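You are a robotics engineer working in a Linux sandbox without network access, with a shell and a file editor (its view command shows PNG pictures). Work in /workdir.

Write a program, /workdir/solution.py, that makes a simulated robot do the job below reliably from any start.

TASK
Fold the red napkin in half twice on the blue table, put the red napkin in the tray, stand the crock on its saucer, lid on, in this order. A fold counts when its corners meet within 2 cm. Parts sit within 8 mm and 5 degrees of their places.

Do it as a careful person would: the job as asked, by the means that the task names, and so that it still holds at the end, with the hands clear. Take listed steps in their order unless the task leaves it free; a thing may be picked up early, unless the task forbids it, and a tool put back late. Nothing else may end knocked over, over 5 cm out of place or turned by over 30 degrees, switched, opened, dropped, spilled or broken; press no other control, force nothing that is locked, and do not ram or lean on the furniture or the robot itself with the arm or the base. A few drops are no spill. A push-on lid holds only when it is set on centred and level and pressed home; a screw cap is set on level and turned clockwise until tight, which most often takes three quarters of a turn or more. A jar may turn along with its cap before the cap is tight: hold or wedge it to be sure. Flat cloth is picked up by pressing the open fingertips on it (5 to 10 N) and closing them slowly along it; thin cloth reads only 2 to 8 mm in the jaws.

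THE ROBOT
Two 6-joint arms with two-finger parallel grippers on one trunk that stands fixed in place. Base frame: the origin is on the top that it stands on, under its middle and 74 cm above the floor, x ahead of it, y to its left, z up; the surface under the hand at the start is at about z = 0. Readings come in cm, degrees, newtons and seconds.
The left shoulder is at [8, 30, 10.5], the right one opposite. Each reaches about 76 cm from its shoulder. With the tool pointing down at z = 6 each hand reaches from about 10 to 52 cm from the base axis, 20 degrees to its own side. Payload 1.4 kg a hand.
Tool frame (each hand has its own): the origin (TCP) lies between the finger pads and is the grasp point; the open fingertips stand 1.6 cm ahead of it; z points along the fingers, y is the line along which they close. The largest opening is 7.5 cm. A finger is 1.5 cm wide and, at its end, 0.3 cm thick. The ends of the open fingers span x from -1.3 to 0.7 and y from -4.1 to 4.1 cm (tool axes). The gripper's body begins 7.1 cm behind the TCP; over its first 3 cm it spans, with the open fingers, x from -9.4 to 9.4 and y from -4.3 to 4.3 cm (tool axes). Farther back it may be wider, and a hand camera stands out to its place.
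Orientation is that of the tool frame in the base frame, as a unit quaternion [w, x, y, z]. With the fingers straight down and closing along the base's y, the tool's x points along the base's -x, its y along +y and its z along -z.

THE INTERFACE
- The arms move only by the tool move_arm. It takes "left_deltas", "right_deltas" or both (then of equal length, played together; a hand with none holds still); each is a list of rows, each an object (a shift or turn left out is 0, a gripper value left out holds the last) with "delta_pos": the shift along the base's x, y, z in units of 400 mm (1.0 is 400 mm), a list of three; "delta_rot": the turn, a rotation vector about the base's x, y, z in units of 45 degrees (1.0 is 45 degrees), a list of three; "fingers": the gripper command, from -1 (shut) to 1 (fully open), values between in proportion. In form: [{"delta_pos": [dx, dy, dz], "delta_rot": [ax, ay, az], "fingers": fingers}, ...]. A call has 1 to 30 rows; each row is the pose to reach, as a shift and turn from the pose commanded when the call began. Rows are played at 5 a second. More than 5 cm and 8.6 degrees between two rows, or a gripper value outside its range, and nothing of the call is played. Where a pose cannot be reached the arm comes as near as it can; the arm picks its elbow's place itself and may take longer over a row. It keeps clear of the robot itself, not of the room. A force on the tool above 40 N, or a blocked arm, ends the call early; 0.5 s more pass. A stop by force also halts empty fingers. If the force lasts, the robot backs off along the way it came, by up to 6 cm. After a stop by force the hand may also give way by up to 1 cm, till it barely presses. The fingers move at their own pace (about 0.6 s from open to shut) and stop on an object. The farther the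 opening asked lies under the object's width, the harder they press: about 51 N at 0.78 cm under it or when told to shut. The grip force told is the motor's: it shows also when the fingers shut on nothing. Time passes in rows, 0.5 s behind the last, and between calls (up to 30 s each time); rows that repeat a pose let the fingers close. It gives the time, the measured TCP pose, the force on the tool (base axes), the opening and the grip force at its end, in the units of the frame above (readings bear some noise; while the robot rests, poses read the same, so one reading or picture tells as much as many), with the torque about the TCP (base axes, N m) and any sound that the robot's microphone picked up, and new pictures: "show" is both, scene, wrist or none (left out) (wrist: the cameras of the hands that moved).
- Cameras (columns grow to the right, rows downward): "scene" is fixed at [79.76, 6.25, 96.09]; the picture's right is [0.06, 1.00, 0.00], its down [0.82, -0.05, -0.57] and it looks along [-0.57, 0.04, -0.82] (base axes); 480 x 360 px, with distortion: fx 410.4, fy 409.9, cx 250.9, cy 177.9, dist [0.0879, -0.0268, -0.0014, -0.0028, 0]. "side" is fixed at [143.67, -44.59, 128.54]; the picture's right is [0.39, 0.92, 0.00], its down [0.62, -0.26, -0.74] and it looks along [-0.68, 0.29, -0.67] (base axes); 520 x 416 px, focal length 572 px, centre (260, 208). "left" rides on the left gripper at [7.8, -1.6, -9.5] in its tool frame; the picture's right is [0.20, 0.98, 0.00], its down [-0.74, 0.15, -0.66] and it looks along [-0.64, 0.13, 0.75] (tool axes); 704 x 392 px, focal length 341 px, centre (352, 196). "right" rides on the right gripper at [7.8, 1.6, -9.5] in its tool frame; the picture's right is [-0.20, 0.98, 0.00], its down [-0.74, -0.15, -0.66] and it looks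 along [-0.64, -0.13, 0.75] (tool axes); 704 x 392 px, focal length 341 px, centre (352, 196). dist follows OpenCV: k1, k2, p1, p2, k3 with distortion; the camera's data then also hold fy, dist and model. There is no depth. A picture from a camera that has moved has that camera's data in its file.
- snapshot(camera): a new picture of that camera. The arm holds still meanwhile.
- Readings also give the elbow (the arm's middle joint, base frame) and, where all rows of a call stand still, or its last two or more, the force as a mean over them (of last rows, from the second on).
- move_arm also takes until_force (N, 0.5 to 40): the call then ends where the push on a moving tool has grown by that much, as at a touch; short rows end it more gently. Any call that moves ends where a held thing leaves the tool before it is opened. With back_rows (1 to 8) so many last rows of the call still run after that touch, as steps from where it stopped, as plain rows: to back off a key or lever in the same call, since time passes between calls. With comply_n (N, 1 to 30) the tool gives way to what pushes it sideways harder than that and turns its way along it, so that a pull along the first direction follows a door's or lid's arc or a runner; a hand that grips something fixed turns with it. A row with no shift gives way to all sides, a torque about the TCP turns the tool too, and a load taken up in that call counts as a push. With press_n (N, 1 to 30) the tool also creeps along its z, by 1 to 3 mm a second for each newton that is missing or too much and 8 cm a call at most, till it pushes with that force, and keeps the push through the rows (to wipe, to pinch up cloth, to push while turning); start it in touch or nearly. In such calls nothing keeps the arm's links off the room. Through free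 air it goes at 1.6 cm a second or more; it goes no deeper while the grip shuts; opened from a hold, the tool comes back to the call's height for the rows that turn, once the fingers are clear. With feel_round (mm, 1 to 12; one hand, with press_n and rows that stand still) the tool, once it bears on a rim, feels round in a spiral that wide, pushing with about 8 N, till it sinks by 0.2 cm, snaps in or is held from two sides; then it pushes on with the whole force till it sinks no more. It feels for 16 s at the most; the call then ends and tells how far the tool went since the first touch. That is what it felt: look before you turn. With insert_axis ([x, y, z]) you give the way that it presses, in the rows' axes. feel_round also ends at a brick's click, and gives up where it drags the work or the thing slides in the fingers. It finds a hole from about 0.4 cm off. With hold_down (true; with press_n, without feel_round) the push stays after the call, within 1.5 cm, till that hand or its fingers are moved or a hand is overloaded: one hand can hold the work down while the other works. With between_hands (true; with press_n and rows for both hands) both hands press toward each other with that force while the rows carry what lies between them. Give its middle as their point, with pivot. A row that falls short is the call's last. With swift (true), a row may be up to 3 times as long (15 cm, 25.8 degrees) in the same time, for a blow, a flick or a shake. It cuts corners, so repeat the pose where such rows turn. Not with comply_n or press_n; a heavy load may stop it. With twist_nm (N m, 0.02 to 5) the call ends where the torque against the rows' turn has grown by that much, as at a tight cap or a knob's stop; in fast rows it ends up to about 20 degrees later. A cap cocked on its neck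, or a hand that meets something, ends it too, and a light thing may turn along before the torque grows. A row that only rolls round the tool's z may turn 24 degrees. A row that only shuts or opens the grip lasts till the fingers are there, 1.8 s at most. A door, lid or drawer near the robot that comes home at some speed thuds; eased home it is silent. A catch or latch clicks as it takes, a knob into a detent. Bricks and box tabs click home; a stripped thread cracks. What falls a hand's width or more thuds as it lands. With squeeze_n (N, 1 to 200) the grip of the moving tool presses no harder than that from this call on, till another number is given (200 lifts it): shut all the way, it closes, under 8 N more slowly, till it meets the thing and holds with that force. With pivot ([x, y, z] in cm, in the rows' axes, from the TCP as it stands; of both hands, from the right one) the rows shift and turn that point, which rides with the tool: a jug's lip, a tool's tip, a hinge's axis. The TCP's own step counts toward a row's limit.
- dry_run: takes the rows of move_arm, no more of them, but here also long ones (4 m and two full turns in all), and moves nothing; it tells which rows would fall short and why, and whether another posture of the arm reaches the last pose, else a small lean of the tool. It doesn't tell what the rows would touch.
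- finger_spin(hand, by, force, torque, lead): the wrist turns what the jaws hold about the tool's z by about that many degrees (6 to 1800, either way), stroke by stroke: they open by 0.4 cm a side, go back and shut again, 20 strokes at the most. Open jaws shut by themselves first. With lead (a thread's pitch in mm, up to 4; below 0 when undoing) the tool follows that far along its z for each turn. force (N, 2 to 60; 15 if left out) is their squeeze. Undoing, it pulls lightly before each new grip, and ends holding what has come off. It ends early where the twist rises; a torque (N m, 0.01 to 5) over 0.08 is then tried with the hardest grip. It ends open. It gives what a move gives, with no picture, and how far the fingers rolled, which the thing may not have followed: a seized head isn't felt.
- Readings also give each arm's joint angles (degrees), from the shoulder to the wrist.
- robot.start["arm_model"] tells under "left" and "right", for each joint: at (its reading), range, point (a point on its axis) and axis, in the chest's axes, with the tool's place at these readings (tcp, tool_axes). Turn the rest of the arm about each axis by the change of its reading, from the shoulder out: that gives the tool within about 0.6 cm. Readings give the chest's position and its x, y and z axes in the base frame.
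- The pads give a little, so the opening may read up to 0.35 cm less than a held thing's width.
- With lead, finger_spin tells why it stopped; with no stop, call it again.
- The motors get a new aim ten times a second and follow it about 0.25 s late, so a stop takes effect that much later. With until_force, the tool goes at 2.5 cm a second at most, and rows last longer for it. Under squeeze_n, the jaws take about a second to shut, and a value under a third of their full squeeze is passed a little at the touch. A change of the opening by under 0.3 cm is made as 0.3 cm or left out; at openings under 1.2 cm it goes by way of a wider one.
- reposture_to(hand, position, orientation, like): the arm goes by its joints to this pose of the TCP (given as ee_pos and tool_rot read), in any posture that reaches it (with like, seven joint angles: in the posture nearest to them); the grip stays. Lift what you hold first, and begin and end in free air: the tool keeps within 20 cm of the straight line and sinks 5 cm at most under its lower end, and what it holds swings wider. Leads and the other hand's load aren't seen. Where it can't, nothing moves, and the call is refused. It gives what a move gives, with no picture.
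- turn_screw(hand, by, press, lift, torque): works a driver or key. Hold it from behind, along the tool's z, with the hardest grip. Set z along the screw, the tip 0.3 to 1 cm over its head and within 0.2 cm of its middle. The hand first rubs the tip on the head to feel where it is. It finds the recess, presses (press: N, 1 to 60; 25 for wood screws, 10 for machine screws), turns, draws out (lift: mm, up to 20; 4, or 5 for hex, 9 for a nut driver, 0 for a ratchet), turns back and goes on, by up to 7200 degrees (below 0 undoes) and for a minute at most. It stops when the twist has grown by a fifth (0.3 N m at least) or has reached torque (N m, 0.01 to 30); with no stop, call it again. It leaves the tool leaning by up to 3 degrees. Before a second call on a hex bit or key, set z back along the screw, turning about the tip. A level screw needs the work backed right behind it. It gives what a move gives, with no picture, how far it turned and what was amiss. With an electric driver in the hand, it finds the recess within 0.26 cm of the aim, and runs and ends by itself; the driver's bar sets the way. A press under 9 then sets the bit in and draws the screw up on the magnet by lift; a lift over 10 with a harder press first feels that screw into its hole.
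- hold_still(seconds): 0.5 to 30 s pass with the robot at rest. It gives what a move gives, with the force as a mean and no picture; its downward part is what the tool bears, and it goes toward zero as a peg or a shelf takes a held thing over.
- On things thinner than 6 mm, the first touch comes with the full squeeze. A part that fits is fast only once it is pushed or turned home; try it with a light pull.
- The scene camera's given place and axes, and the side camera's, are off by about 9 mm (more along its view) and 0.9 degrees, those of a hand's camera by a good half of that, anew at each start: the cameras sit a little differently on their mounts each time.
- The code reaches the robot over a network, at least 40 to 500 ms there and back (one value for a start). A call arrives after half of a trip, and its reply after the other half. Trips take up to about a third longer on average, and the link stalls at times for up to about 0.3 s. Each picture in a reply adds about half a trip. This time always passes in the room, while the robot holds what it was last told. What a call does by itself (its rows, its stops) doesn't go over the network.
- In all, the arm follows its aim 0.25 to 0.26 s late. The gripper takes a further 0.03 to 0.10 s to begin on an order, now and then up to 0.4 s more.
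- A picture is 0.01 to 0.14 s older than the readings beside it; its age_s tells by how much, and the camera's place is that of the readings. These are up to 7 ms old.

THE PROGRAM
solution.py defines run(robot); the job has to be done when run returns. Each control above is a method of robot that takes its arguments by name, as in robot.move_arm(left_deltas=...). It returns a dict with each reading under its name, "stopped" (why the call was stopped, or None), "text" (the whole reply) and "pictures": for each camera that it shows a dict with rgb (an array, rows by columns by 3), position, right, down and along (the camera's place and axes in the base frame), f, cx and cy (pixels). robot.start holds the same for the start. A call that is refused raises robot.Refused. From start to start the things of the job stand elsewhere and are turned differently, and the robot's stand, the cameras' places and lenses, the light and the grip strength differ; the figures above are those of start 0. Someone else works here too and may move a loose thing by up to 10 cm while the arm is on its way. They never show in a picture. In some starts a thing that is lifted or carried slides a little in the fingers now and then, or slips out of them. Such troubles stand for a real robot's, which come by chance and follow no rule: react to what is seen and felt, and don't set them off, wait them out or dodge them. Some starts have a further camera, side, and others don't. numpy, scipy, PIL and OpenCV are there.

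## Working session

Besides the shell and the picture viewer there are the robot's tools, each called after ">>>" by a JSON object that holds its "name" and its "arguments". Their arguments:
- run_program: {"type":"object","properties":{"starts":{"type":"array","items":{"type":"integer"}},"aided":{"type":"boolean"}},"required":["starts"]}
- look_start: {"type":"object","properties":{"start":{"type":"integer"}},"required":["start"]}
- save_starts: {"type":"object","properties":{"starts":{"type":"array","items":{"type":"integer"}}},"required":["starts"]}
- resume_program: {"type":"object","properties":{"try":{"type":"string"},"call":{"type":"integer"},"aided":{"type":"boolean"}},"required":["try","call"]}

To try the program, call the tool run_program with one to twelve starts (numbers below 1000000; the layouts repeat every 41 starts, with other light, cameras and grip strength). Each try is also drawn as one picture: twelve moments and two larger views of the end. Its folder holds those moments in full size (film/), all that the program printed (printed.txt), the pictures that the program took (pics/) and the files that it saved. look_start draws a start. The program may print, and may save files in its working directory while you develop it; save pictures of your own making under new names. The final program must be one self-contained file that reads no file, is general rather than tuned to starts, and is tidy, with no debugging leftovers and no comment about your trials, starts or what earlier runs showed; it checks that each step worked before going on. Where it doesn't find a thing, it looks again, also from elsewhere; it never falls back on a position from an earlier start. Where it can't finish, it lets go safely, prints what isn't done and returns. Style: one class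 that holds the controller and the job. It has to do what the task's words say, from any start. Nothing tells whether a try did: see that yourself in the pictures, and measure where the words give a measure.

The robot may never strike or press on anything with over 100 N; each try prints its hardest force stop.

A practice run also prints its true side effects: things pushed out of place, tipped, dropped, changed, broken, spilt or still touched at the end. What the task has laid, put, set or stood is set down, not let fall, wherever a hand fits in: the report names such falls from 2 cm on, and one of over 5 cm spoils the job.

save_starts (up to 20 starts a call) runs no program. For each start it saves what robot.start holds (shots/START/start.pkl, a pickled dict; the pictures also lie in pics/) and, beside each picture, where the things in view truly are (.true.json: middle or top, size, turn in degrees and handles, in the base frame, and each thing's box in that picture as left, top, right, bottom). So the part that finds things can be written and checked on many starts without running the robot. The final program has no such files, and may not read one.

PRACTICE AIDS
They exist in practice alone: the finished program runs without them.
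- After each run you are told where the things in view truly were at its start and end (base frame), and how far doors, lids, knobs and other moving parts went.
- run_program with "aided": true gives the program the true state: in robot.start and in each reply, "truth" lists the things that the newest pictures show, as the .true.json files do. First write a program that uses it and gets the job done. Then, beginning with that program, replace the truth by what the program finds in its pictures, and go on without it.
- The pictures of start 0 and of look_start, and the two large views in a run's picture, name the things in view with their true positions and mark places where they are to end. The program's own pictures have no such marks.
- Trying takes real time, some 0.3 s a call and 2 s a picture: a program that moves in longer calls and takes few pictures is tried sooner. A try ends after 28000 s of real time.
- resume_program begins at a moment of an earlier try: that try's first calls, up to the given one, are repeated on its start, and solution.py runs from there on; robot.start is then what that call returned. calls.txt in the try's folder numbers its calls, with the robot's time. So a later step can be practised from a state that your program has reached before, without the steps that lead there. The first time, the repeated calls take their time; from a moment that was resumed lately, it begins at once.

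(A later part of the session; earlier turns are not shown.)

```bash
cd /workdir; cat dev/p5_spread.py
```

```text
    # ------------------------------------------------------------ room on the table

    def clearance(self, xy, things=STUFF):
        """Level distance from points to the nearest of these things or part of the robot's stand."""
        gaps = [distance_to(n, self.places[n], xy) for n in things] + [np.linalg.norm(xy, axis=-1) - 6]
        for hand in HANDS:
            local = np.abs(xy - BASE[hand]) - (4.5, 10)
            gaps.append(np.linalg.norm(np.maximum(local, 0), axis=-1) + np.minimum(local.max(-1), 0))
        return np.min(gaps, axis=0)

    def crockery(self):
        """The crock and the lid as balls."""
        return np.array([[*self.places["crock"][:2], 2, 6.5], [*self.places["lid"][:2], 0, 4.5]])

    def room(self, things):
        """The coarse map's points, and their distance from these things and the table's edge."""
        xy = plane(MAP_ORIGIN, MAP_STEP, MAP_SHAPE, 0)[..., :2]
        room = np.minimum(self.clearance(xy, things), self.inside + 1.5)
        return xy, np.where((self.inside > -1) & (xy[..., 0] > 0), room, -50).astype(np.float32)

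    def margin(self, xy):
        """How far the outermost of these points lies inside the table's edge."""
        return sample(self.inside, (np.reshape(xy, (-1, 2)) - MAP_ORIGIN)[:, ::-1] / MAP_STEP + 0.5, -1).min()

    def best_zone(self, things):
        """Merit, middle and turn of the best square among these things on which to lay the napkin out."""
        xy, room = self.room(things)
        grid = (np.indices((91, 91)) - 45.0).transpose(1, 2, 0) * MAP_STEP
        best = (-np.inf,)
        for angle in range(-50, 51, 5):
            axes = turn(UP, angle)[:2, :2]
            score = cv2.erode(room, (np.abs(grid @ axes).max(2) <= SIDE / 2).astype(np.uint8))
            score = np.minimum(score, 4) + 2 * np.minimum(score, 0)
            for hand, side in zip(HANDS, (1, -1)):
                near, far = (np.linalg.norm(xy + axes @ (u, 14 * side) - BASE[hand], axis=2) for u in (-14, 14))
                score = score - 0.1 * np.maximum(far - 46, 0) - 0.7 * np.maximum(np.maximum(near, far) - 57, 0)
                score = score - 0.25 * np.maximum(18 - near, 0)
                arm = xy + axes @ (-14, 14 * side) - BASE[hand]
                along = np.clip(-(arm @ BASE[hand]) / (arm ** 2).sum(2).clip(1), 0, 1)
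                score = score - 0.4 * np.maximum(16 - np.linalg.norm(BASE[hand] + along[..., None] * arm, axis=2), 0)
            best = max(best, (score.max() - abs(angle) / 15, *xy[np.unravel_index(score.argmax(), score.shape)], angle))
        return best

    def plan_zone(self):
        """Choose that square; the things that have to make way for it."""
        options = []
        for movable in ((), ("lid",), ("crock",), ("lid", "crock")):
            merit, *zone = self.best_zone([n for n in STUFF if n not in movable])
            options.append((merit - 4 * len(movable), zone, movable))
            if max(options)[0] > 3 - 4 * max(1, len(movable)):
                break
        merit, zone, movable = max(options)
        self.middle, self.axes = vec(*zone[:2], 0), turn(UP, zone[2])
        self.near = min(HANDS, key=lambda h: np.linalg.norm(self.middle[:2] - BASE[h]))
        self.far = OTHER[self.near]
        return movable

    def at(self, ahead, aside, z, hand):
        """A point given from the middle of that square; aside counts toward this hand's side."""
        return self.middle + self.axes @ vec(ahead, aside if hand == "left" else -aside, z)

    # ------------------------------------------------------------ handling cloth

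    def hidden(self, camera):
        """Balls of the arms that stand between a camera and the table."""
        return [ball for h in HANDS for ball in body(h, self.angles(h) + self.errors[h][:6])[:6 if h == camera else None]
                if h != camera or ball[2] < 15]

    def map_napkin(self, hands, guess, matters=None, sharp=3.2):
        """Picture the napkin, which should lie about a ring of points, till its outline is known where it matters."""
        points = plane(guess.mean(0)[:2] - CELL * CELLS / 2, CELL, (CELLS, CELLS), guess[0, 2])
        evidence, red = np.zeros((2, CELLS, CELLS)), np.zeros((CELLS, CELLS))
        used = {h: [] for h in hands}
        wanted = guess
        for k in range(4):
            hand = min(hands, key=lambda h: np.linalg.norm(wanted.mean(0)[:2] - BASE[h]) + 12 * len(used[h]))
            used[hand].append(self.lookout(hand, wanted, 0.0, used[hand]))
            views = self.visit({hand: used[hand][-1]}, 0.0)
            if not k:
                views.append(self.look("scene"))
                self.watch(views[-1])
            for view in views:
                new = cloth_evidence(view, points, self.hidden(view["name"]))
                evidence, red = np.maximum(evidence, new[:2]), np.where(new[0] > evidence[0], new[2], red)
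            mask = silhouette(*evidence)
            if mask.sum() * CELL ** 2 > 30:
                edge = cv2.morphologyEx(mask, cv2.MORPH_GRADIENT, np.ones((7, 7), np.uint8)) > 0
                wanted = points[edge & (evidence.max(0) < sharp)]
                wanted = wanted[matters(wanted[:, :2])] if matters else wanted
                if len(wanted) < 40:
                    break
        if mask.sum() * CELL ** 2 <= 30:
            raise Unfinished("the napkin is not to be seen")
        self.places["napkin"] = points[mask > 0].mean(0)
        return shape_of(points[..., :2], mask, red)

    def stance(self, hand, point, across, opening, other=None, askew=90, roll=0, overhang=-0.3, slant=(0, 0)):
        """The tool's turn for a pinch at a point, closing as nearly along a direction as it can; or None."""
        others = body(OTHER[hand], self.aimed(OTHER[hand]) if other is None else other)
        options = []
        for step in range(0, 360, 10):
            yaw, off = heading(across) + 90 + step, abs(wrap(step, 180))
            fingers = point + np.outer((-1, 1), turn(UP, yaw)[:2, 1]) * opening / 2
            rim = distance_to("tray", self.places["tray"], np.vstack([fingers, fingers + 1.2 * turn(UP, yaw)[:2, 0]]))
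            room = min(self.clearance(fingers, RIMS).min() - 1, self.margin(fingers) + overhang, max(rim.min() - 0.9, -rim.max() - 1.8))
            cost = off / 20 + abs(wrap(yaw - heading(point - BASE[hand]) - roll)) / 100 + 3 * max(0, 1.0 - room)
            if off <= askew and room > 0.3:
                options += [(cost + abs(lean - turn(UP, yaw)[:2, 0] @ slant) / 15, yaw, lean) for lean in range(-30, 41, 5)]
        for cost, yaw, lean in sorted(options):
            R = tool(yaw, lean)
            low, high = (self.exactly(hand, vec(*point, z) - 1.6 * R[:, 2], R) for z in (-1, 4))
            if low is not None and high is not None and gap(low, others) > APART and gap(low[6:-1], self.crockery()) > 0.5:
                return R
        return None

    def edge_grip(self, hand, edge, way, opening, layers=1, **options):
        """The grip with one finger on the cloth and one on the table beside its edge; or None."""
        point = edge + opening / 4 * way
        R = self.stance(hand, point, way, opening, **options)
        return None if R is None else Grip(point, dipped(R, -6.5 * (layers + 2 * math.hypot(*R[:2, 2])) / opening * way), way)

    def both(self, grip):
        """Grips for the two hands at once, by a function of a hand and the other's posture; or None."""
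        grips, other = {}, REST[self.near]
        for hand in (self.far, self.near):
            grips[hand] = grip(hand, other)
            if grips[hand] is None:
                return None
            other = self.command(hand, vec(*grips[hand].point, 1.5), grips[hand].turn)
        return grips

    def nudge(self, shifts, step=2.5, **options):
        """Shift the hands' aims, keeping what settle() has made up for."""
        ways = {}
        for hand, shift in shifts.items():
            p, R = self.true(hand, self.aimed(hand))
            ways[hand] = [(p + shift, R)]
        return self.glide(ways, step=step, **options)

    def tip(self, hand):
        p, R = self.pose(hand)
        return p + 1.6 * R[:, 2]

    def level(self, xy):
        """Height of what lies under a point: the table or the tray's floor."""
        return 0.6 if distance_to("tray", self.places["tray"], xy[:2]) < 0 else 0.0

    def press(self, grips, opening, within=0.3, firmer=0.0):
        """Set the fingertips down at each hand's point and turn, and press; how far they were sent below the touch."""
        # A leaning finger touches with its edge and slides ahead; the arm gives, which raises the finger farther from its base.
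        touch = {h: vec(*(xy - 1.5 * R[:2, 2]), self.level(xy) + 0.5 * abs(R[2, 0])) for h, (xy, R, _) in grips.items()}
        turns = {h: dipped(R, (1.1 + 2 * firmer) * unit(xy - BASE[h])) for h, (xy, R, _) in grips.items()}
        above = lambda z: {h: (touch[h] + z * UP - 1.6 * R[:, 2], R) for h, R in turns.items()}
        self.swing({h: self.command(h, *self.within_reach(h, *pose)) for h, pose in above(9).items()}, {h: opening for h in grips})
        self.glide({h: [pose] for h, pose in above(2.5).items()}, step=3.0)
        self.settle(above(2.5), within, tries=2)
        if any(np.linalg.norm((self.tip(h) - touch[h])[:2]) > 1.2 for h in grips):
            self.nudge({h: 7 * UP for h in grips})
            raise Unfinished("a hand did not get to the napkin")
        depth = {h: 0.3 + firmer + 0.024 * np.linalg.norm(grip.point - BASE[h]) for h, grip in grips.items()}
        self.nudge({h: (touch[h][2] - depth[h] - self.tip(h)[2]) * UP for h in grips}, step=0.8)
        more = {h: min(0.7, (10 - self.state[h + "_force"][2]) / 8) for h in grips if self.state[h + "_force"][2] < 7}
        if more:
            self.nudge({h: -d * UP for h, d in more.items()})
        return {h: d + more.get(h, 0) for h, d in depth.items()}

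    def slide(self, grips, widths, share=0.5):
        """Take the pressed fingers through these openings while the one farther into the cloth stays; where that one is."""
        tracks, spots = {}, {}
        for hand, grip in grips.items():
            p, R = self.true(hand, self.aimed(hand))
            inner = R[:, 1] * np.sign(R[:2, 1] @ grip.way) * (1, 1, 0)
            spots[hand] = self.tip(hand) + self.jaws[hand] / 2 * inner
            q, tracks[hand] = self.aimed(hand), []
            for width in widths:
                ahead = self.posture(hand, p + share * (self.jaws[hand] - width) * inner, R)
                q = q if ahead is None or np.abs(ahead - q).max() > 6.5 else ahead
                tracks[hand].append(q)
        self.play(tracks, {h: widths for h in grips})
        return spots

    def pinch(self, grips, opening, share=0.5, **options):
        """Press the open fingertips on the cloth, shut them slowly and lift a little; where the cloth was taken."""
        depth = self.press(grips, opening, **options)
        self.holding.update(grips)
        widths = np.linspace(opening, 1.3, math.ceil((opening - 1.3) / (1.1 if share else 1.5)) + 1)[1:]
        spots = self.slide(grips, np.r_[widths, [0] * (3 if share else 1)], share)
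        self.nudge({h: vec(*2 * share * grip.way, 2.5 + depth[h]) for h, grip in grips.items()})
        return spots

    def holds(self, hand):
        return self.jaws[hand] == 0 and self.width(hand) > 0.04

    def let_go(self, hands, opening=4.0):
        """Open, draw the fingers back and make sure that no cloth has stayed on them."""
        low = {h: self.pose(h) for h in hands}
        ways = {h: [(p - 4 * R[:, 2] + z * UP, R) for z in (0, 5)] for h, (p, R) in low.items()}
        self.holding.difference_update(hands)
        for attempt in range(4):
            self.hold({h: opening for h in hands})
            self.glide({h: [self.within_reach(h, *pose) for pose in ways[h]] for h in hands}, step=3.0)
            self.hold({h: 0 for h in hands})
            hands = [h for h in hands if self.holds(h)]
            if not hands:
                return
            self.glide({h: [(low[h][0] + UP, low[h][1])] for h in hands}, step=3.0)
            opening = (1.5, 7.5, 4.0, 4.0)[attempt]
        raise Unfinished("the napkin clings to a finger")

    def carry(self, ways, step=4.0, rest=0):
        """Take the fingertips that hold the napkin through these points, each with the tool's turn if the arm reaches so."""
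        poses = {h: [] for h in ways}
        for stop in zip(*ways.values()):
            shift = self.leeway([(h, p - 1.6 * R[:, 2], R) for h, (p, R) in zip(ways, stop)])
            for hand, (p, R) in zip(ways, stop):
                R = self.true(hand, self.command(hand, p + shift - 1.6 * R[:, 2], R))[1]
                poses[hand].append((p + shift - 1.6 * R[:, 2], R))
        self.glide(poses, step=step, rest=rest)
        if self.state["stopped"] or not all(map(self.holds, ways)):
            raise Unfinished("the napkin slipped out of the fingers")

    def radial(self, hand, p, lean=15):
        return tool(heading(p[:2] - BASE[hand]), lean)

    def put_down(self):
        """Lower whatever the hands may still hold of the napkin onto the table, and clear them."""
        hands = sorted(self.holding)
        idle = [h for h in HANDS if h not in hands]
        if idle:
            self.nudge({h: max(0.1, 10 - self.tip(h)[2]) * UP for h in idle})
            self.rest(*idle)
        if hands:
            if max(self.tip(h)[2] for h in hands) > 7:
                ends = {h: self.at(-5, 11, 3, h) for h in hands}
                self.glide({h: [(p + 1.6 * UP, self.radial(h, p))] for h, p in ends.items()})
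            self.let_go(hands)

    # ------------------------------------------------------------ laying the napkin out

    def take(self, hand, shape, merit, inset=0.0, missed=0, **options):
        """Pinch the napkin at, or so far inside, the best tip of its outline that can be got at; where it is held."""
        for opening, layers in ((4.0, 1), (5.0, 1.8), (6.0, 2.5), (4.5, 0.7), (7.0, 2.0))[missed:]:
            score = merit(shape.rim) + 6 * pointed(shape)
            for _ in range(12):
                tip = shape.rim[score.argmax()]
                way = inward(shape, tip)
                grip = self.edge_grip(hand, tip + inset * way, way, opening, 0 if inset else layers, **options)
                if grip:
                    break
                score[np.linalg.norm(shape.rim - tip, axis=1) < 3] -= 100
            else:
                break
            spot = self.pinch({hand: grip}, opening)[hand]
            if self.width(hand) > 0.11:
                return spot
            self.let_go([hand])
            shape = self.map_napkin([hand], ring(tip, 8, 0.3), lambda xy: np.linalg.norm(xy - tip, axis=1) < 9)
        raise Unfinished("the napkin could not be pinched")

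    def stretch(self, middle, turns, span):
        """Draw the hands apart until the cloth between them is taut; the span at which it is."""
        while True:
            self.carry({h: [(middle + self.axes[:, 1] * side * span / 2, turns[h])] for h, side in zip(HANDS, (1, -1))}, rest=1)
            got = (self.tip("left") - self.tip("right")) @ self.axes[:, 1]
            if span - got > 2.5 or span > 39.5:
                return got
            span += 4.5

    def lay_out(self, square=False):
        """Lift the napkin with both hands and lay it on the table toward the robot; how far apart they hold it.

        If they hold two neighbouring corners squarely, the tools turn with the cloth, so that its edge stays straight.
        """
        def pair(ahead, z, span):
            edge = max(12, span / 2)
            return {self.far: self.at(ahead, edge, z, self.far), self.near: self.at(ahead, edge - span, z, self.far)}

        def turns(slope):
            if not square:
                return {h: self.radial(h, self.at(-5, 12, 0, h)) for h in HANDS}
            down, across = turn(self.axes[:, 1], slope) @ self.axes[:, 0], {h: self.middle - self.at(0, 1, 0, h) for h in HANDS}
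            return {h: aligned(sense[h] * (across[h] - down), -UP) for h in HANDS}

        def through(*stops, **options):
            self.carry({h: [(pair(ahead, z, span)[h], turns(slope)[h]) for ahead, z, slope in stops] for h in HANDS}, **options)
        tips = {h: self.tip(h) for h in HANDS}
        sense = {h: np.sign(self.pose(h)[1][:, 0] @ (tips[OTHER[h]] - tips[h])) for h in HANDS}
        span = np.linalg.norm((tips["left"] - tips["right"])[:2])
        raised = pair(4, 33, span - 2)
        self.carry({h: [(vec(*(0.96 * tips[h] + 0.04 * tips[OTHER[h]])[:2], 16), self.pose(h)[1]), (raised[h], turns(90)[h])]
                    for h in HANDS})
        span = self.stretch(sum(raised.values()) / 2, turns(90), span + 2) + 0.3
        deep, low = (29, 1.5) if span < 33 else (25, 3.5)
        first, last = deep - 5, -13.5
        while np.linalg.norm(pair(first, 0, span)[self.far][:2] - BASE[self.far]) > 71:
            first -= 1
        last += max(0, self.leeway([(h, p + 1.6 * UP, turns(0)[h]) for h, p in pair(last, low, span).items()])[0])
        through((first, deep + 3, 90), rest=3)
        # Unless it is to stay, the far side is drawn in further, to where it is easily pinched.
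        rise = 0 if square else 2 * max(0, last + deep - 11)
        through((first - 3, deep - 1, 80), (last + 9, 8 + rise / 2, 40), (last, low + rise, 0), (last, low, 0), step=3.0)
        return span

    def lift_heap(self, hand, shape):
        """Take the napkin by a part that sticks out or, if it is folded, by its top layer, and let it hang."""
        def merit(rim):
            cramped = 3 * np.maximum(4 - np.abs(self.clearance(rim)), 0)
            reach = np.linalg.norm(rim - BASE[hand], axis=1)
            return np.linalg.norm(rim - rim.mean(0), axis=1) - cramped - np.maximum(np.abs(reach - 36) - 16, 0)
        self.rest(OTHER[hand])
        loose, self.loose = self.loose, None
        if loose is None:
            here = self.take(hand, shape, merit)
        else:
            here = self.take(hand, shape, lambda rim: -np.linalg.norm(rim - nearest(loose, BASE[hand]), axis=1), inset=2.8)
        self.carry({hand: [(vec(*(0.8 * here + 0.2 * self.middle)[:2], 30), self.radial(hand, here))]})

    def draw_out(self, shape):
        """Let the heap hang from one hand and trail it on the table; the other hand takes the corner that hung lowest."""
        near, far = self.near, self.far
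        if np.linalg.norm(shape.rim - BASE[near], axis=1).min() > 50:
            self.lift_heap(far, shape)
            self.carry({far: [(p, self.radial(far, self.middle)) for p in (self.at(0, 12, 42, far), self.at(0, -3, 4, far))]})
            self.let_go([far])
            self.rest(far)
            shape = self.map_napkin([near], ring(self.middle, 12, 0.3))
        self.lift_heap(near, shape)
        top, end = self.at(2, 24, 40, far), self.at(-4, -20, 9, far)
        self.carry({near: [(p, self.radial(near, top)) for p in (self.at(2, 10, 45, far), top)]}, rest=3)
        self.carry({near: [(end, tool(0.6 * heading(top - end) + 0.4 * heading(end[:2] - BASE[near]), 25))]})
        way = unit((top - end)[:2])
        shape = self.map_napkin([far], ring(self.at(0, 5, 0, far), 9, 0.3), lambda xy: (xy - end[:2]) @ way > 12)
        self.take(far, shape, lambda rim: rim @ way)

    def take_next(self, shape, way):
        """With the free hand take the corner, one side's length from the held one, that lies farthest along a way."""
        held = self.tip(self.far)[:2]

        def merit(rim):
            return rim @ way - 3 * np.maximum(np.abs(np.linalg.norm(rim - held, axis=1) - 26.5) - 5, 0)
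        self.take(self.near, shape, merit)

    def side_corners(self, shape, ks):
        """The tips of the outline at two corners, if they are a side's length apart with straight cloth between; else None."""
        box = corners(shape, self.axes[:, 0])
        a, b = box[list(ks)]
        along = unit(a - b)
        edge = shape.rim[np.abs((shape.rim - a) @ (-along[1], along[0])) < 8]
        if abs(np.linalg.norm(a - b) - SIDE) < 2.5 and blunt(shape, (a, b)).max() < 2.8 and ragged(edge, box) < 2 and shape.area > 550:
            return {"left": nearest(shape.rim, a), "right": nearest(shape.rim, b)}
        return None

    def open_out(self):
        """Lay the napkin out from both hands, going from corner to corner till it hangs by one of its sides."""
        ahead = self.axes[:2, 0]
        for again in (True, True, True, False):
            span = self.lay_out()
            self.let_go([self.near])
            held = self.tip(self.far)[:2]
            shape = self.map_napkin([self.near], ring(self.at(6, 0, 0, self.far), 15, 0.3), lambda xy: (xy - held) @ ahead > 10)
            if not again or (span < SIDE + 3 or shape.area > 700) and self.side_corners(shape, FAR):
                break
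            self.take_next(shape, ahead)
        self.let_go([self.far])

    def side_grips(self, shape, tips):
        """Grips on two neighbouring corners, rolled so that the tools can turn with the cloth; or None."""
        return self.both(lambda h, other: self.edge_grip(h, tips[h], inward(shape, tips[h]), 4.0, other=other,
                                                         askew=50, roll=self.roll(h)))

    def roll(self, hand):
        return math.copysign(90, (self.at(0, 14, 0, hand)[:2] - BASE[hand]) @ self.axes[:2, 1])

    def take_side(self, grips):
        """Take two neighbouring corners, one with each hand."""
        self.pinch(grips, 4.0, share=0)
        for hand in [h for h in HANDS if self.width(h) <= 0.11]:
            self.let_go([hand])
            point = grips[hand].point
            shape = self.map_napkin([hand], ring(point, 8, 0.3), lambda xy: np.linalg.norm(xy - point, axis=1) < 9)
            self.take(hand, shape, lambda rim: -np.linalg.norm(rim - point, axis=1), roll=self.roll(hand))

    def stroke(self, grips):
        """One finger of each hand holds the cloth down while the other slides out toward its edge."""
        self.rest(*[h for h in HANDS if h not in grips])
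        depth = self.press(grips, 1.3)
        self.slide(grips, np.linspace(1.3, 7.0, 6)[1:], share=0.65)
        self.nudge({h: (6 + depth[h]) * UP for h in grips})

    def smooth(self, ends):
        """Stroke the cloth flat toward these ends, each a point and the way into the cloth; two at once if the hands reach."""
        def grip(hand, end, inner, other):
            for angle in (0, 20, -20, 40, -40):
                way = turn(UP, angle)[:2, :2] @ inner
                R = self.stance(hand, end + 1.7 * inner + 0.5 * way, way, 6.0, other, askew=10, overhang=9)
                if R is not None and self.margin(end + 5 * way) > 0.8:
                    return Grip(end + 1.7 * inner + 3.5 * way, dipped(R, 1.8 * way), way)
            return None
        grips = len(ends) == 2 and self.both(lambda h, other: grip(h, *ends[HANDS.index(h)], other))
        if grips:
            return self.stroke(grips)
        for end, inner in ends:
            for hand in sorted(HANDS, key=lambda h: abs(np.linalg.norm(end - BASE[h]) - 36)):
                found = grip(hand, end, inner, REST[OTHER[hand]])
                if found:
                    self.stroke({hand: found})
                    break

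    def lies_flat(self, shape, box):
        return np.abs(sides(box) - SIDE).max() < 1.5 and blunt(shape, box).max() < 2.6 and ragged(shape.rim, box) < 1.6

    def spread(self):
        """Lay the napkin out flat; its outline, its corners and the grips for its first fold."""
        guess, order, strokes = ring(self.places["napkin"], 11, 0.3), [FAR, NEAR], 0
        for _ in range(16):
            shape = self.map_napkin(HANDS, guess)
            if self.disturbed:
                self.make_room()
                continue
            box, guess = corners(shape, self.axes[:, 0]), ring(self.middle, 19, 0.3)
            tips = {ks: self.side_corners(shape, ks) for ks in order}
            grips = {ks: tips[ks] and self.side_grips(shape, tips[ks]) for ks in order}
            if grips[NEAR] and self.lies_flat(shape, box):
                curled = blunt(shape, box) > (1.0, 1.4, 9)[strokes]
                if not curled.any():
                    return shape, box, grips[NEAR]
                for ks in (FAR, NEAR):
                    self.smooth([(box[k], diagonal(box, k)) for k in ks if curled[k]])
                strokes += 1
                continue
            strokes = 0
            if any(grips.values()):
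                order.sort(key=lambda ks: not grips[ks])
                self.take_side(grips[order[0]])
                self.lay_out(square=True)
                self.let_go(HANDS, 3.0)
                order.reverse()
                continue
            if shape.area > 650:
                across = unit((self.at(0, -1, 0, self.far) - self.middle)[:2])
                self.rest(self.near)
                self.take(self.far, shape, lambda rim: rim @ (0.5 * self.axes[:2, 0] - across))
                self.take_next(shape, across)
            else:
                self.draw_out(shape)
            self.open_out()
            order = [FAR, NEAR]
        raise Unfinished("the napkin would not lie flat")
```

```bash
cd /workdir; cat dev/p4_base.py
```

```text
# ---------------------------------------------------------------- controller and job

class Unfinished(Exception):
    """A step of the job could not be done."""


REST = {"left": vec(20, -15, 65, 80, 0, 0), "right": vec(-20, -15, 65, 80, 0, 0)}
SWEEP = [vec(az, -10, 65, 82, 28 * way, 105 * way) for az, way in ((-10, -1), (30, 1), (70, -1), (-30, 1), (20, 0), (85, 1))]
HOME = joints("left", vec(39, 30, 11), DOWN)  # the posture at which the tool's place reads true
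SPREAD = np.r_[0.4, 0.4, 0.4, 2.3, 1.3, 2.2, np.full(3, 0.38), np.full(3, 0.35), np.full(3, 0.17)]


class Job:
    def __init__(self, robot):
        self.robot = robot
        self.state = robot.start
        self.errors = {h: np.zeros(15) for h in HANDS}
        self.errors.update(scene=np.zeros(6), side=np.zeros(6))
        self.aim = {h: self.reading(h) for h in HANDS}
        self.jaws = {h: 7.5 for h in HANDS}
        self.adrift = set()  # hands whose aim is known only roughly, since a row fell short
        self.holding = set()  # hands that have pinched the napkin and not let it go
        self.places = {}
        self.disturbed = False  # whether a thing has been moved since room for the napkin was chosen
        self.loose = None  # where the open corners of the folded napkin lie
        self.lookouts = {}
        self.blues = {}  # of each camera, the bluest colour in each of its pictures

    # ------------------------------------------------------------ moving

    def reading(self, hand):
        return vec(*self.state[hand + "_ee_pos"]), from_quat(self.state[hand + "_tool_rot"])

    def angles(self, hand):
        return joints(hand, *self.reading(hand))

    def pose(self, hand):
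        return self.true(hand, self.angles(hand))

    def shift(self, hand, e):
        return forward(hand, HOME)[0] - forward(hand, HOME + e[:6])[0] + e[12:]

    def true(self, hand, q, errors=None):
        """Where the tool truly is at these readings; the errors are of joints, camera mount and tool."""
        e = self.errors[hand] if errors is None else errors
        p, R = forward(hand, q + e[:6])
        return p + self.shift(hand, e), R

    def width(self, hand):
        return self.state[hand + "_width"]

    def posture(self, hand, p, R):
        """Joint readings that truly put the tool at p, turned as nearly to R as the arm reaches; or None."""
        offsets = self.errors[hand][:6]
        p = p - self.shift(hand, self.errors[hand])
        axis = np.cross(vec(*(p[:2] - BASE[hand]), 0), UP)
        for extra in sorted(np.arange(-70, 125, 1.5), key=abs):
            leaning = turn(axis, extra) @ R
            q = joints(hand, p, leaning)
            for _ in range(3):
                if abs(q[5]) > 113:
                    leaning = turn(leaning[:, 2], math.copysign(112, q[5]) - q[5]) @ leaning
                    q = joints(hand, p, leaning)
            if slack(q - offsets) > 0 and unhindered(hand, q):
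                return q - offsets
        return None

    def command(self, hand, p, R):
        q = self.posture(hand, p, R)
        if q is None:
            raise Unfinished("a place is out of reach")
        return q

    def exactly(self, hand, p, R, margin=1.0):
        """The arm's balls if it reaches this very pose, else None."""
        q = joints(hand, p - self.shift(hand, self.errors[hand]), R)
        if slack(q - self.errors[hand][:6]) > margin and unhindered(hand, q):
            return body(hand, q)
        return None

    def leeway(self, poses):
        """The least shift along x that brings all of these (hand, place, turn) into reach."""
        for x in sorted(np.arange(-15, 15.1, 1.5), key=lambda x: abs(x - 0.1)):
            if all(self.posture(hand, p + (x, 0, 0), R) is not None for hand, p, R in poses):
                return vec(x, 0, 0)
        raise Unfinished("a place is out of reach")

    def within_reach(self, hand, p, R):
        """This pose of an empty hand, shifted along x as far as need be, or else with the tool upright."""
        try:
            return p + self.leeway([(hand, p, R)]), R
        except Unfinished:
            R = tool(heading(p[:2] - BASE[hand]))
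            return p + self.leeway([(hand, p, R)]), R

    def play(self, tracks, jaws=None, rest=0, **options):
        """Send each hand through its joint angles, a row each; jaws gives openings in cm, one or one a row."""
        count = max(len(t) for t in tracks.values()) + rest
        for first in range(0, count, 30):
            rows, aim, widths = {}, {}, {}
            for hand, track in tracks.items():
                p0, R0 = self.aim[hand]
                opening = np.broadcast_to((jaws or {}).get(hand, self.jaws[hand]), count)
                rows[hand + "_deltas"] = []
                for k in range(first, min(count, first + 30)):
                    p, R = aim[hand] = forward(hand, track[min(k, len(track) - 1)])
                    widths[hand] = float(opening[k])
                    rows[hand + "_deltas"].append({"delta_pos": ((p - p0) / 40).tolist(),
                                                   "delta_rot": (rotvec(R @ R0.T) / 45).tolist(),
                                                   "fingers": min(1.0, widths[hand] / 3.75 - 1)})
            try:
                self.state = self.robot.move_arm(**rows, **options)
            except self.robot.Refused as refusal:
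                raise Unfinished(f"a move was refused ({refusal})") from refusal
            self.aim.update(aim)
            self.jaws.update(widths)
            if self.state["stopped"] or "out of reach" in self.state["text"]:
                for hand in tracks:
                    if self.state["stopped"] or "short by 0.0 cm" not in self.state["text"]:
                        self.aim[hand] = self.reading(hand)
                    else:
                        self.aim[hand] = self.aim[hand][0], self.reading(hand)[1]
                if not self.state["stopped"]:
                    self.adrift.update(tracks)
                return False
        return True

    def thin(self, routes, step):
        """Rows along finely sampled joint routes, none longer than step cm or the matching turn."""
        def resampled(route, marks, way):
            return np.array([np.interp(marks, way, joint) for joint in np.transpose(route)]).T
        routes = {h: resampled(r, np.arange(2 * len(r) - 1) / 2, range(len(r))) for h, r in routes.items()}
        lengths = []
        for hand, route in routes.items():
            poses = [forward(hand, q) for q in route]
            lengths.append([max(np.linalg.norm(b[0] - a[0]) / step,
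                                np.linalg.norm(rotvec(b[1] @ a[1].T)) / max(7.5, 1.65 * step))
                            for a, b in zip(poses, poses[1:])])
        way = np.r_[0, np.cumsum(np.max(lengths, axis=0) + 1e-6)]
        marks = np.linspace(0, way[-1], math.ceil(way[-1]) + 1)[1:]
        return {h: resampled(r, marks, way) for h, r in routes.items()}

    def aimed(self, hand):
        return joints(hand, *self.aim[hand])

    def route(self, hand, goal):
        """Joint angles on the way to these, with the hand kept up."""
        route = np.linspace(self.aimed(hand), goal, 21)
        floor = min(forward(hand, route[0])[0][2], forward(hand, goal)[0][2], 14)
        for q in route[1:-1]:
            while forward(hand, q)[0][2] < floor and q[1] > -30:
                q[1] -= 1
        return route

    def swing(self, goals, jaws=None, step=8.0, **options):
        """Go by the joints to these angles, with empty hands; by way of their rest if the arms would come close."""
        left, right = (self.route(h, goals.get(h, self.aimed(h)))[2:-2:2] for h in HANDS)
        idle = [h for h in HANDS if h not in self.holding]
        if idle and min(gap(body("left", a), body("right", b)) for a, b in zip(left, right)) < APART - 1:
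            self.play(self.thin({h: self.route(h, REST[h]) for h in idle}, step), swift=True)
        return self.play(self.thin({h: self.route(h, q) for h, q in goals.items()}, step), jaws, swift=step > 4.6, **options)

    def rest(self, *hands):
        """Take empty hands out of the way."""
        if any(np.abs(self.aimed(h) - REST[h]).max() > 0.1 for h in hands):
            self.swing({h: REST[h] for h in hands})
        for hand in self.adrift.intersection(hands):
            p, R = self.aim[hand] = forward(hand, REST[hand])
            self.state = self.robot.reposture_to(hand=hand, position=p.tolist(), orientation=to_quat(R),
                                                 like=self.state[hand + "_joint angles"])
            self.adrift.remove(hand)

    def glide(self, ways, jaws=None, step=4.0, **options):
        """Take each hand in straight lines through its list of true poses."""
        routes = {}
        for hand, way in ways.items():
            way = [self.true(hand, self.aimed(hand))] + list(way)
            route = [self.aimed(hand)]
            for (p0, R0), (p1, R1) in zip(way, way[1:]):
                spin = rotvec(R1 @ R0.T)
                for s in np.linspace(0, 1, 9)[1:]:
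                    R = Rotation.from_rotvec(spin * s, degrees=True).as_matrix() @ R0
                    q = self.posture(hand, p0 + (p1 - p0) * s, R)
                    route.append(route[-1] if q is None else q)
            routes[hand] = route
        return self.play(self.thin(routes, step), jaws, **options)

    def settle(self, goals, within=0.15, tries=3):
        """Take out what the soft joints lag behind these true poses."""
        for _ in range(tries):
            tracks = {}
            for hand, (p, R) in goals.items():
                q = self.posture(hand, p, R)
                if q is not None and np.linalg.norm(self.pose(hand)[0] - p) > within:
                    tracks[hand] = [self.aimed(hand) + np.clip(q - self.angles(hand), -2, 2)]
                    tracks[hand][0][3] = min(tracks[hand][0][3], 87.0)
            if not tracks or not self.play(tracks):
                break

    def hold(self, jaws, rows=1, **options):
        return self.play({h: [self.aimed(h)] * rows for h in jaws}, jaws, **options)

    # ------------------------------------------------------------ seeing

    def placed(self, view, errors=None):
        """The view with its camera where it truly was."""
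        e = self.errors[view["name"]] if errors is None else errors
        if view["name"] in HANDS:
            p, R = self.true(view["name"], view["q"], e)
            at, axes = self.mount(view["name"], e)
            return dict(view, at=p + R @ at, axes=axes @ R.T)
        spin = Rotation.from_rotvec(e[3:], degrees=True).as_matrix()
        return dict(view, at=view["given"][0] + e[:3], axes=view["given"][1] @ spin.T)

    def mount(self, hand, errors=None):
        e = self.errors[hand] if errors is None else errors
        return CAMERA_AT[hand] + e[6:9], CAMERA_AXES[hand] @ Rotation.from_rotvec(e[9:12], degrees=True).as_matrix().T

    def view(self, name, picture):
        rgb = np.asarray(picture["rgb"])
        smooth = cv2.GaussianBlur(rgb.astype(np.float32), (0, 0), 0.8)
        view = {"name": name, "rgb": rgb, "f": picture["f"], "fy": picture.get("fy", picture["f"]),
                "cx": picture["cx"], "cy": picture["cy"], "dist": picture.get("dist"),
                "given": (vec(*picture["position"]), np.array([picture["right"], picture["down"], picture["along"]])),
                "colours": log_colours(rgb), "warm": smooth[..., 0] - smooth[..., 2], "free": np.ones(rgb.shape[:2], np.uint8)}
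        self.blues.setdefault(name, []).append(bluest(view["colours"]))
        self.paint(view)
        if name in HANDS:
            view["q"], view["width"] = self.angles(name), self.width(name)
            view["free"] = unhidden(*self.mount(name), view["width"], 7 if self.errors[name].any() else 20)
        return self.placed(view)

    def paint(self, view):
        """Tell the materials in a picture by comparison with the table, the bluest thing in its camera's first pictures."""
        seen, known = bluest(view["colours"]), max(self.blues[view["name"]][:5], key=blueness)
        view["tints"] = view["colours"] - (seen if abs(blueness(seen - known)) < 0.1 else known)
        view["is"] = materials(view["tints"])

    def look(self, name):
        return self.view(name, self.robot.snapshot(camera=name)["pictures"][name])

    def lookout_table(self, hand):
        """Random postures at base angle 0 from which the hand camera looks downward."""
        if hand not in self.lookouts:
            rng = np.random.default_rng(0)
            rows = []
            for q in rng.uniform([0, -28, 32, 55, -55, -112], [0, 65, 125, 82, 55, 112], (4000, 6)):
                p, R = forward(hand, q)
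                at, axes = p + R @ CAMERA_AT[hand], CAMERA_AXES[hand] @ R.T
                if p[2] > 13 and at[2] > 17 and axes[2, 2] < -0.45 and p[0] > 16:
                    rows.append((q, at - vec(*BASE[hand], 0), axes, p[2]))
            self.lookouts[hand] = [np.array(column) for column in zip(*rows)]
        return self.lookouts[hand]

    def lookout(self, hand, points, width, unlike=(), other=None, above=13):
        """Joint angles from which the hand camera shows these points best."""
        qs, at, axes, height = self.lookout_table(hand)
        free = unhidden(*self.mount(hand), width, 18)
        free[:14], free[-14:], free[:, :14], free[:, -14:] = 0, 0, 0, 0
        local = points[::1 + len(points) // 24] - vec(*BASE[hand], 0)
        ranked = []
        for az in np.clip(heading(local.mean(0)) + np.arange(-30, 31, 10), -95, 95):
            sight = (local @ turn(UP, az))[None] - at[:, None]
            d = sight @ axes.transpose(0, 2, 1)
            uv = (vec(352, 196) + 340.7 * d[..., :2] / np.maximum(d[..., 2:], 0.5)).astype(int)
            seen = free[np.clip(uv[..., 1], 0, 391), np.clip(uv[..., 0], 0, 703)]
            far = np.linalg.norm(sight, axis=2)
            merit = (seen * np.minimum(1, 30 / far) * (sight[..., 2] / far) ** 2).mean(1) * seen.mean(1) ** 2
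            q = qs + vec(az, 0, 0, 0, 0, 0)
            score = merit * np.exp(-np.abs(q - self.aimed(hand)).max(1) / 400) * (height > above)
            for used in unlike:
                score = score * step_up(np.abs(q - used).max(1), 0, 110)
            order = np.argsort(-score)
            ranked += [(score[i], q[i]) for i in np.r_[order[:40], order[40:600:8]]]
        others = body(OTHER[hand], self.aimed(OTHER[hand]) if other is None else other)
        for score, q in sorted(ranked, key=lambda r: -r[0]):
            way = np.linspace(q, self.aimed(hand), 7)[:5]
            if all(gap(body(hand, on_way), others) > APART + 1 and unhindered(hand, on_way) for on_way in way):
                return q - self.errors[hand][:6]
        return REST[hand]

    # ------------------------------------------------------------ finding the things, and the arms' errors

    def visit(self, goals, width=7.5):
        """Pictures from the hand cameras at these joint angles."""
        self.swing(goals, {h: width for h in goals}, step=9.0, rest=1)
        return [self.look(h) for h in goals]

    def find_things(self, views):
        taken = []
        for name, room in (("tray", 15), ("saucer", 8), ("lid", 7), ("crock", 7), ("napkin", 0)):
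            self.places[name] = spot(views, name, taken)
            if self.places[name] is not None:
                taken.append((self.places[name], room))
        return len(taken) == 5

    def survey(self):
        """Find every thing, and fit the errors of joints and cameras to the things' outlines."""
        views = [self.view(n, p) for n, p in self.state["pictures"].items()]
        self.glide({h: [(self.pose(h)[0] + 5 * UP, turn(self.pose(h)[1][:, 1], -15) @ self.pose(h)[1])] for h in HANDS})
        for k, posture in enumerate(SWEEP):
            views += self.visit({h: posture * MIRROR[h] for h in HANDS})
            if k in (1, 2):
                views += [self.look(n) for n in ("scene", "side") if n in self.robot.start["pictures"]]
            for view in views if k else ():
                self.paint(view)
            if k and self.find_things(views):
                break
        else:
            raise Unfinished("not found: " + ", ".join(n for n, p in self.places.items() if p is None))
        self.calibrate(views, (30, 14, 7))
        used = {h: [v["q"] for v in views if v["name"] == h] for h in HANDS}
        for k in range(4):
            goals = {}
            for hand in HANDS:
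                near = sorted(STUFF, key=lambda n: np.linalg.norm(self.places[n][:2] - BASE[hand]))
                near = [n for n in near if np.linalg.norm(self.places[n][:2] - BASE[hand]) < 48] or near[:1]
                name = near[k % len(near)]
                goals[hand] = self.lookout(hand, outline(name, self.places[name])[::4], 7.5, used[hand][1:],
                                           goals.get(OTHER[hand], REST[OTHER[hand]]))
                used[hand].append(goals[hand])
            views += self.visit(goals)
        self.calibrate(views, (14, 7, 4))
        self.inside = table_top([self.placed(v) for v in views])

    def spotted(self, views, name):
        """A thing's rough place in these pictures, away from the other things; or None."""
        others = [n for n in STUFF if n != name and name != "napkin"]
        return spot(views, name, [(self.places[n], 15 if n == "tray" else 4) for n in others])

    def search(self, name):
        """Look round the table for a thing whose place is not known any more."""
        self.rest(*HANDS)
        views = [self.look("scene")]
        for posture in SWEEP:
            views += self.visit({h: posture * MIRROR[h] for h in HANDS}, 0.0)
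            found = self.spotted(views, name)
            if found is not None:
                self.places[name] = found
                return
        raise Unfinished(f"the {name} is not to be seen")

    def watch(self, view, names=STUFF):
        """Follow the rigid things that a picture of the scene shows away from their places; which they are."""
        moved = []
        for name in names:
            found = measure([view], name, self.places[name])
            rough = self.spotted([view], name) if found is None else None
            found = found if rough is None else measure([view], name, rough)
            if found is not None and 1.5 < np.linalg.norm((found - self.places[name])[:2]) < 13:
                self.places[name] = found
                moved.append(name)
        self.disturbed |= bool(moved)
        return moved

    def calibrate(self, views, reaches):
        """Least squares over the errors of arms and cameras and the places of the rigid things."""
        names = list(self.errors) + list(STUFF)
        value = lambda n: self.errors[n] if n in self.errors else self.places[n]
        ends = np.cumsum([len(value(n)) for n in names])
        part = {n: np.arange(end - len(value(n)), end) for n, end in zip(names, ends)}
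        x = np.concatenate([value(n) for n in names])
        mean, spread = x.copy(), np.full(len(x), 3.0)
        for n in self.errors:
            mean[part[n]], spread[part[n]] = 0, SPREAD if n in HANDS else 0.6
        spread[[part[n][2] for n in RIMS]] = 0.01
        tips = {(h, side): [] for h in HANDS for side in (-1, 1)}
        for view in views:
            if view["name"] in HANDS and view["width"] > 7.3:
                for side, uv in view.setdefault("tips", fingertips(view)).items():
                    tips[view["name"], side].append(uv)

        def tip_misfit(hand, side, uv):
            def misfit(x):
                at, axes = self.mount(hand, x[part[hand]])
                return (project(dict(HAND_LENS, at=at, axes=axes), tip_point(side, 7.5))[0] - uv) / 1.2
            return misfit, part[hand][6:12], 99.0, 1.0

        def rim_misfit(view, reach):
            now = self.placed(view, x[part[view["name"]]])
            seen = {n: rim_edges(now, n, x[part[n]], reach if view["name"] in HANDS else reach / 2) for n in STUFF}
            seen = {n: s for n, s in seen.items() if len(s[0]) > 7}

            def misfit(x):
                now = self.placed(view, x[part[view["name"]]])
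                return np.concatenate([((project(now, outline(n, x[part[n]])[k])[0] - uv) * normal).sum(1)
                                       for n, (k, uv, normal) in seen.items()])
            count = sum(len(s[0]) for s in seen.values())
            noise = 1.5 if view["name"] in HANDS else 0.7
            return misfit, np.concatenate([part[n] for n in [view["name"], *seen]]), reach / 3, \
                min(1, 10 / count) / noise ** 2 if count else 0

        for reach in reaches:
            terms = [tip_misfit(h, side, np.median(uv, axis=0)) for (h, side), uv in tips.items() if uv]
            terms += [t for t in (rim_misfit(v, reach) for v in views) if t[3]]
            slopes = [np.transpose([(f(x + 0.01 * (np.arange(len(x)) == i)) - f(x)) * 100 for i in used])
                      for f, used, _, _ in terms]
            for _ in range(6):
                H, g = np.diag(spread ** -2), (x - mean) / spread ** 2
                for (f, used, scale, weight), J in zip(terms, slopes):
                    r = f(x)
                    w = weight / (1 + (r / scale) ** 2)
                    H[np.ix_(used, used)] += J.T @ (J * w[:, None])
                    g[used] += J.T @ (w * r)
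                x = x - np.linalg.solve(H, g)
        for n in names:
            value(n)[:] = x[part[n]]
```

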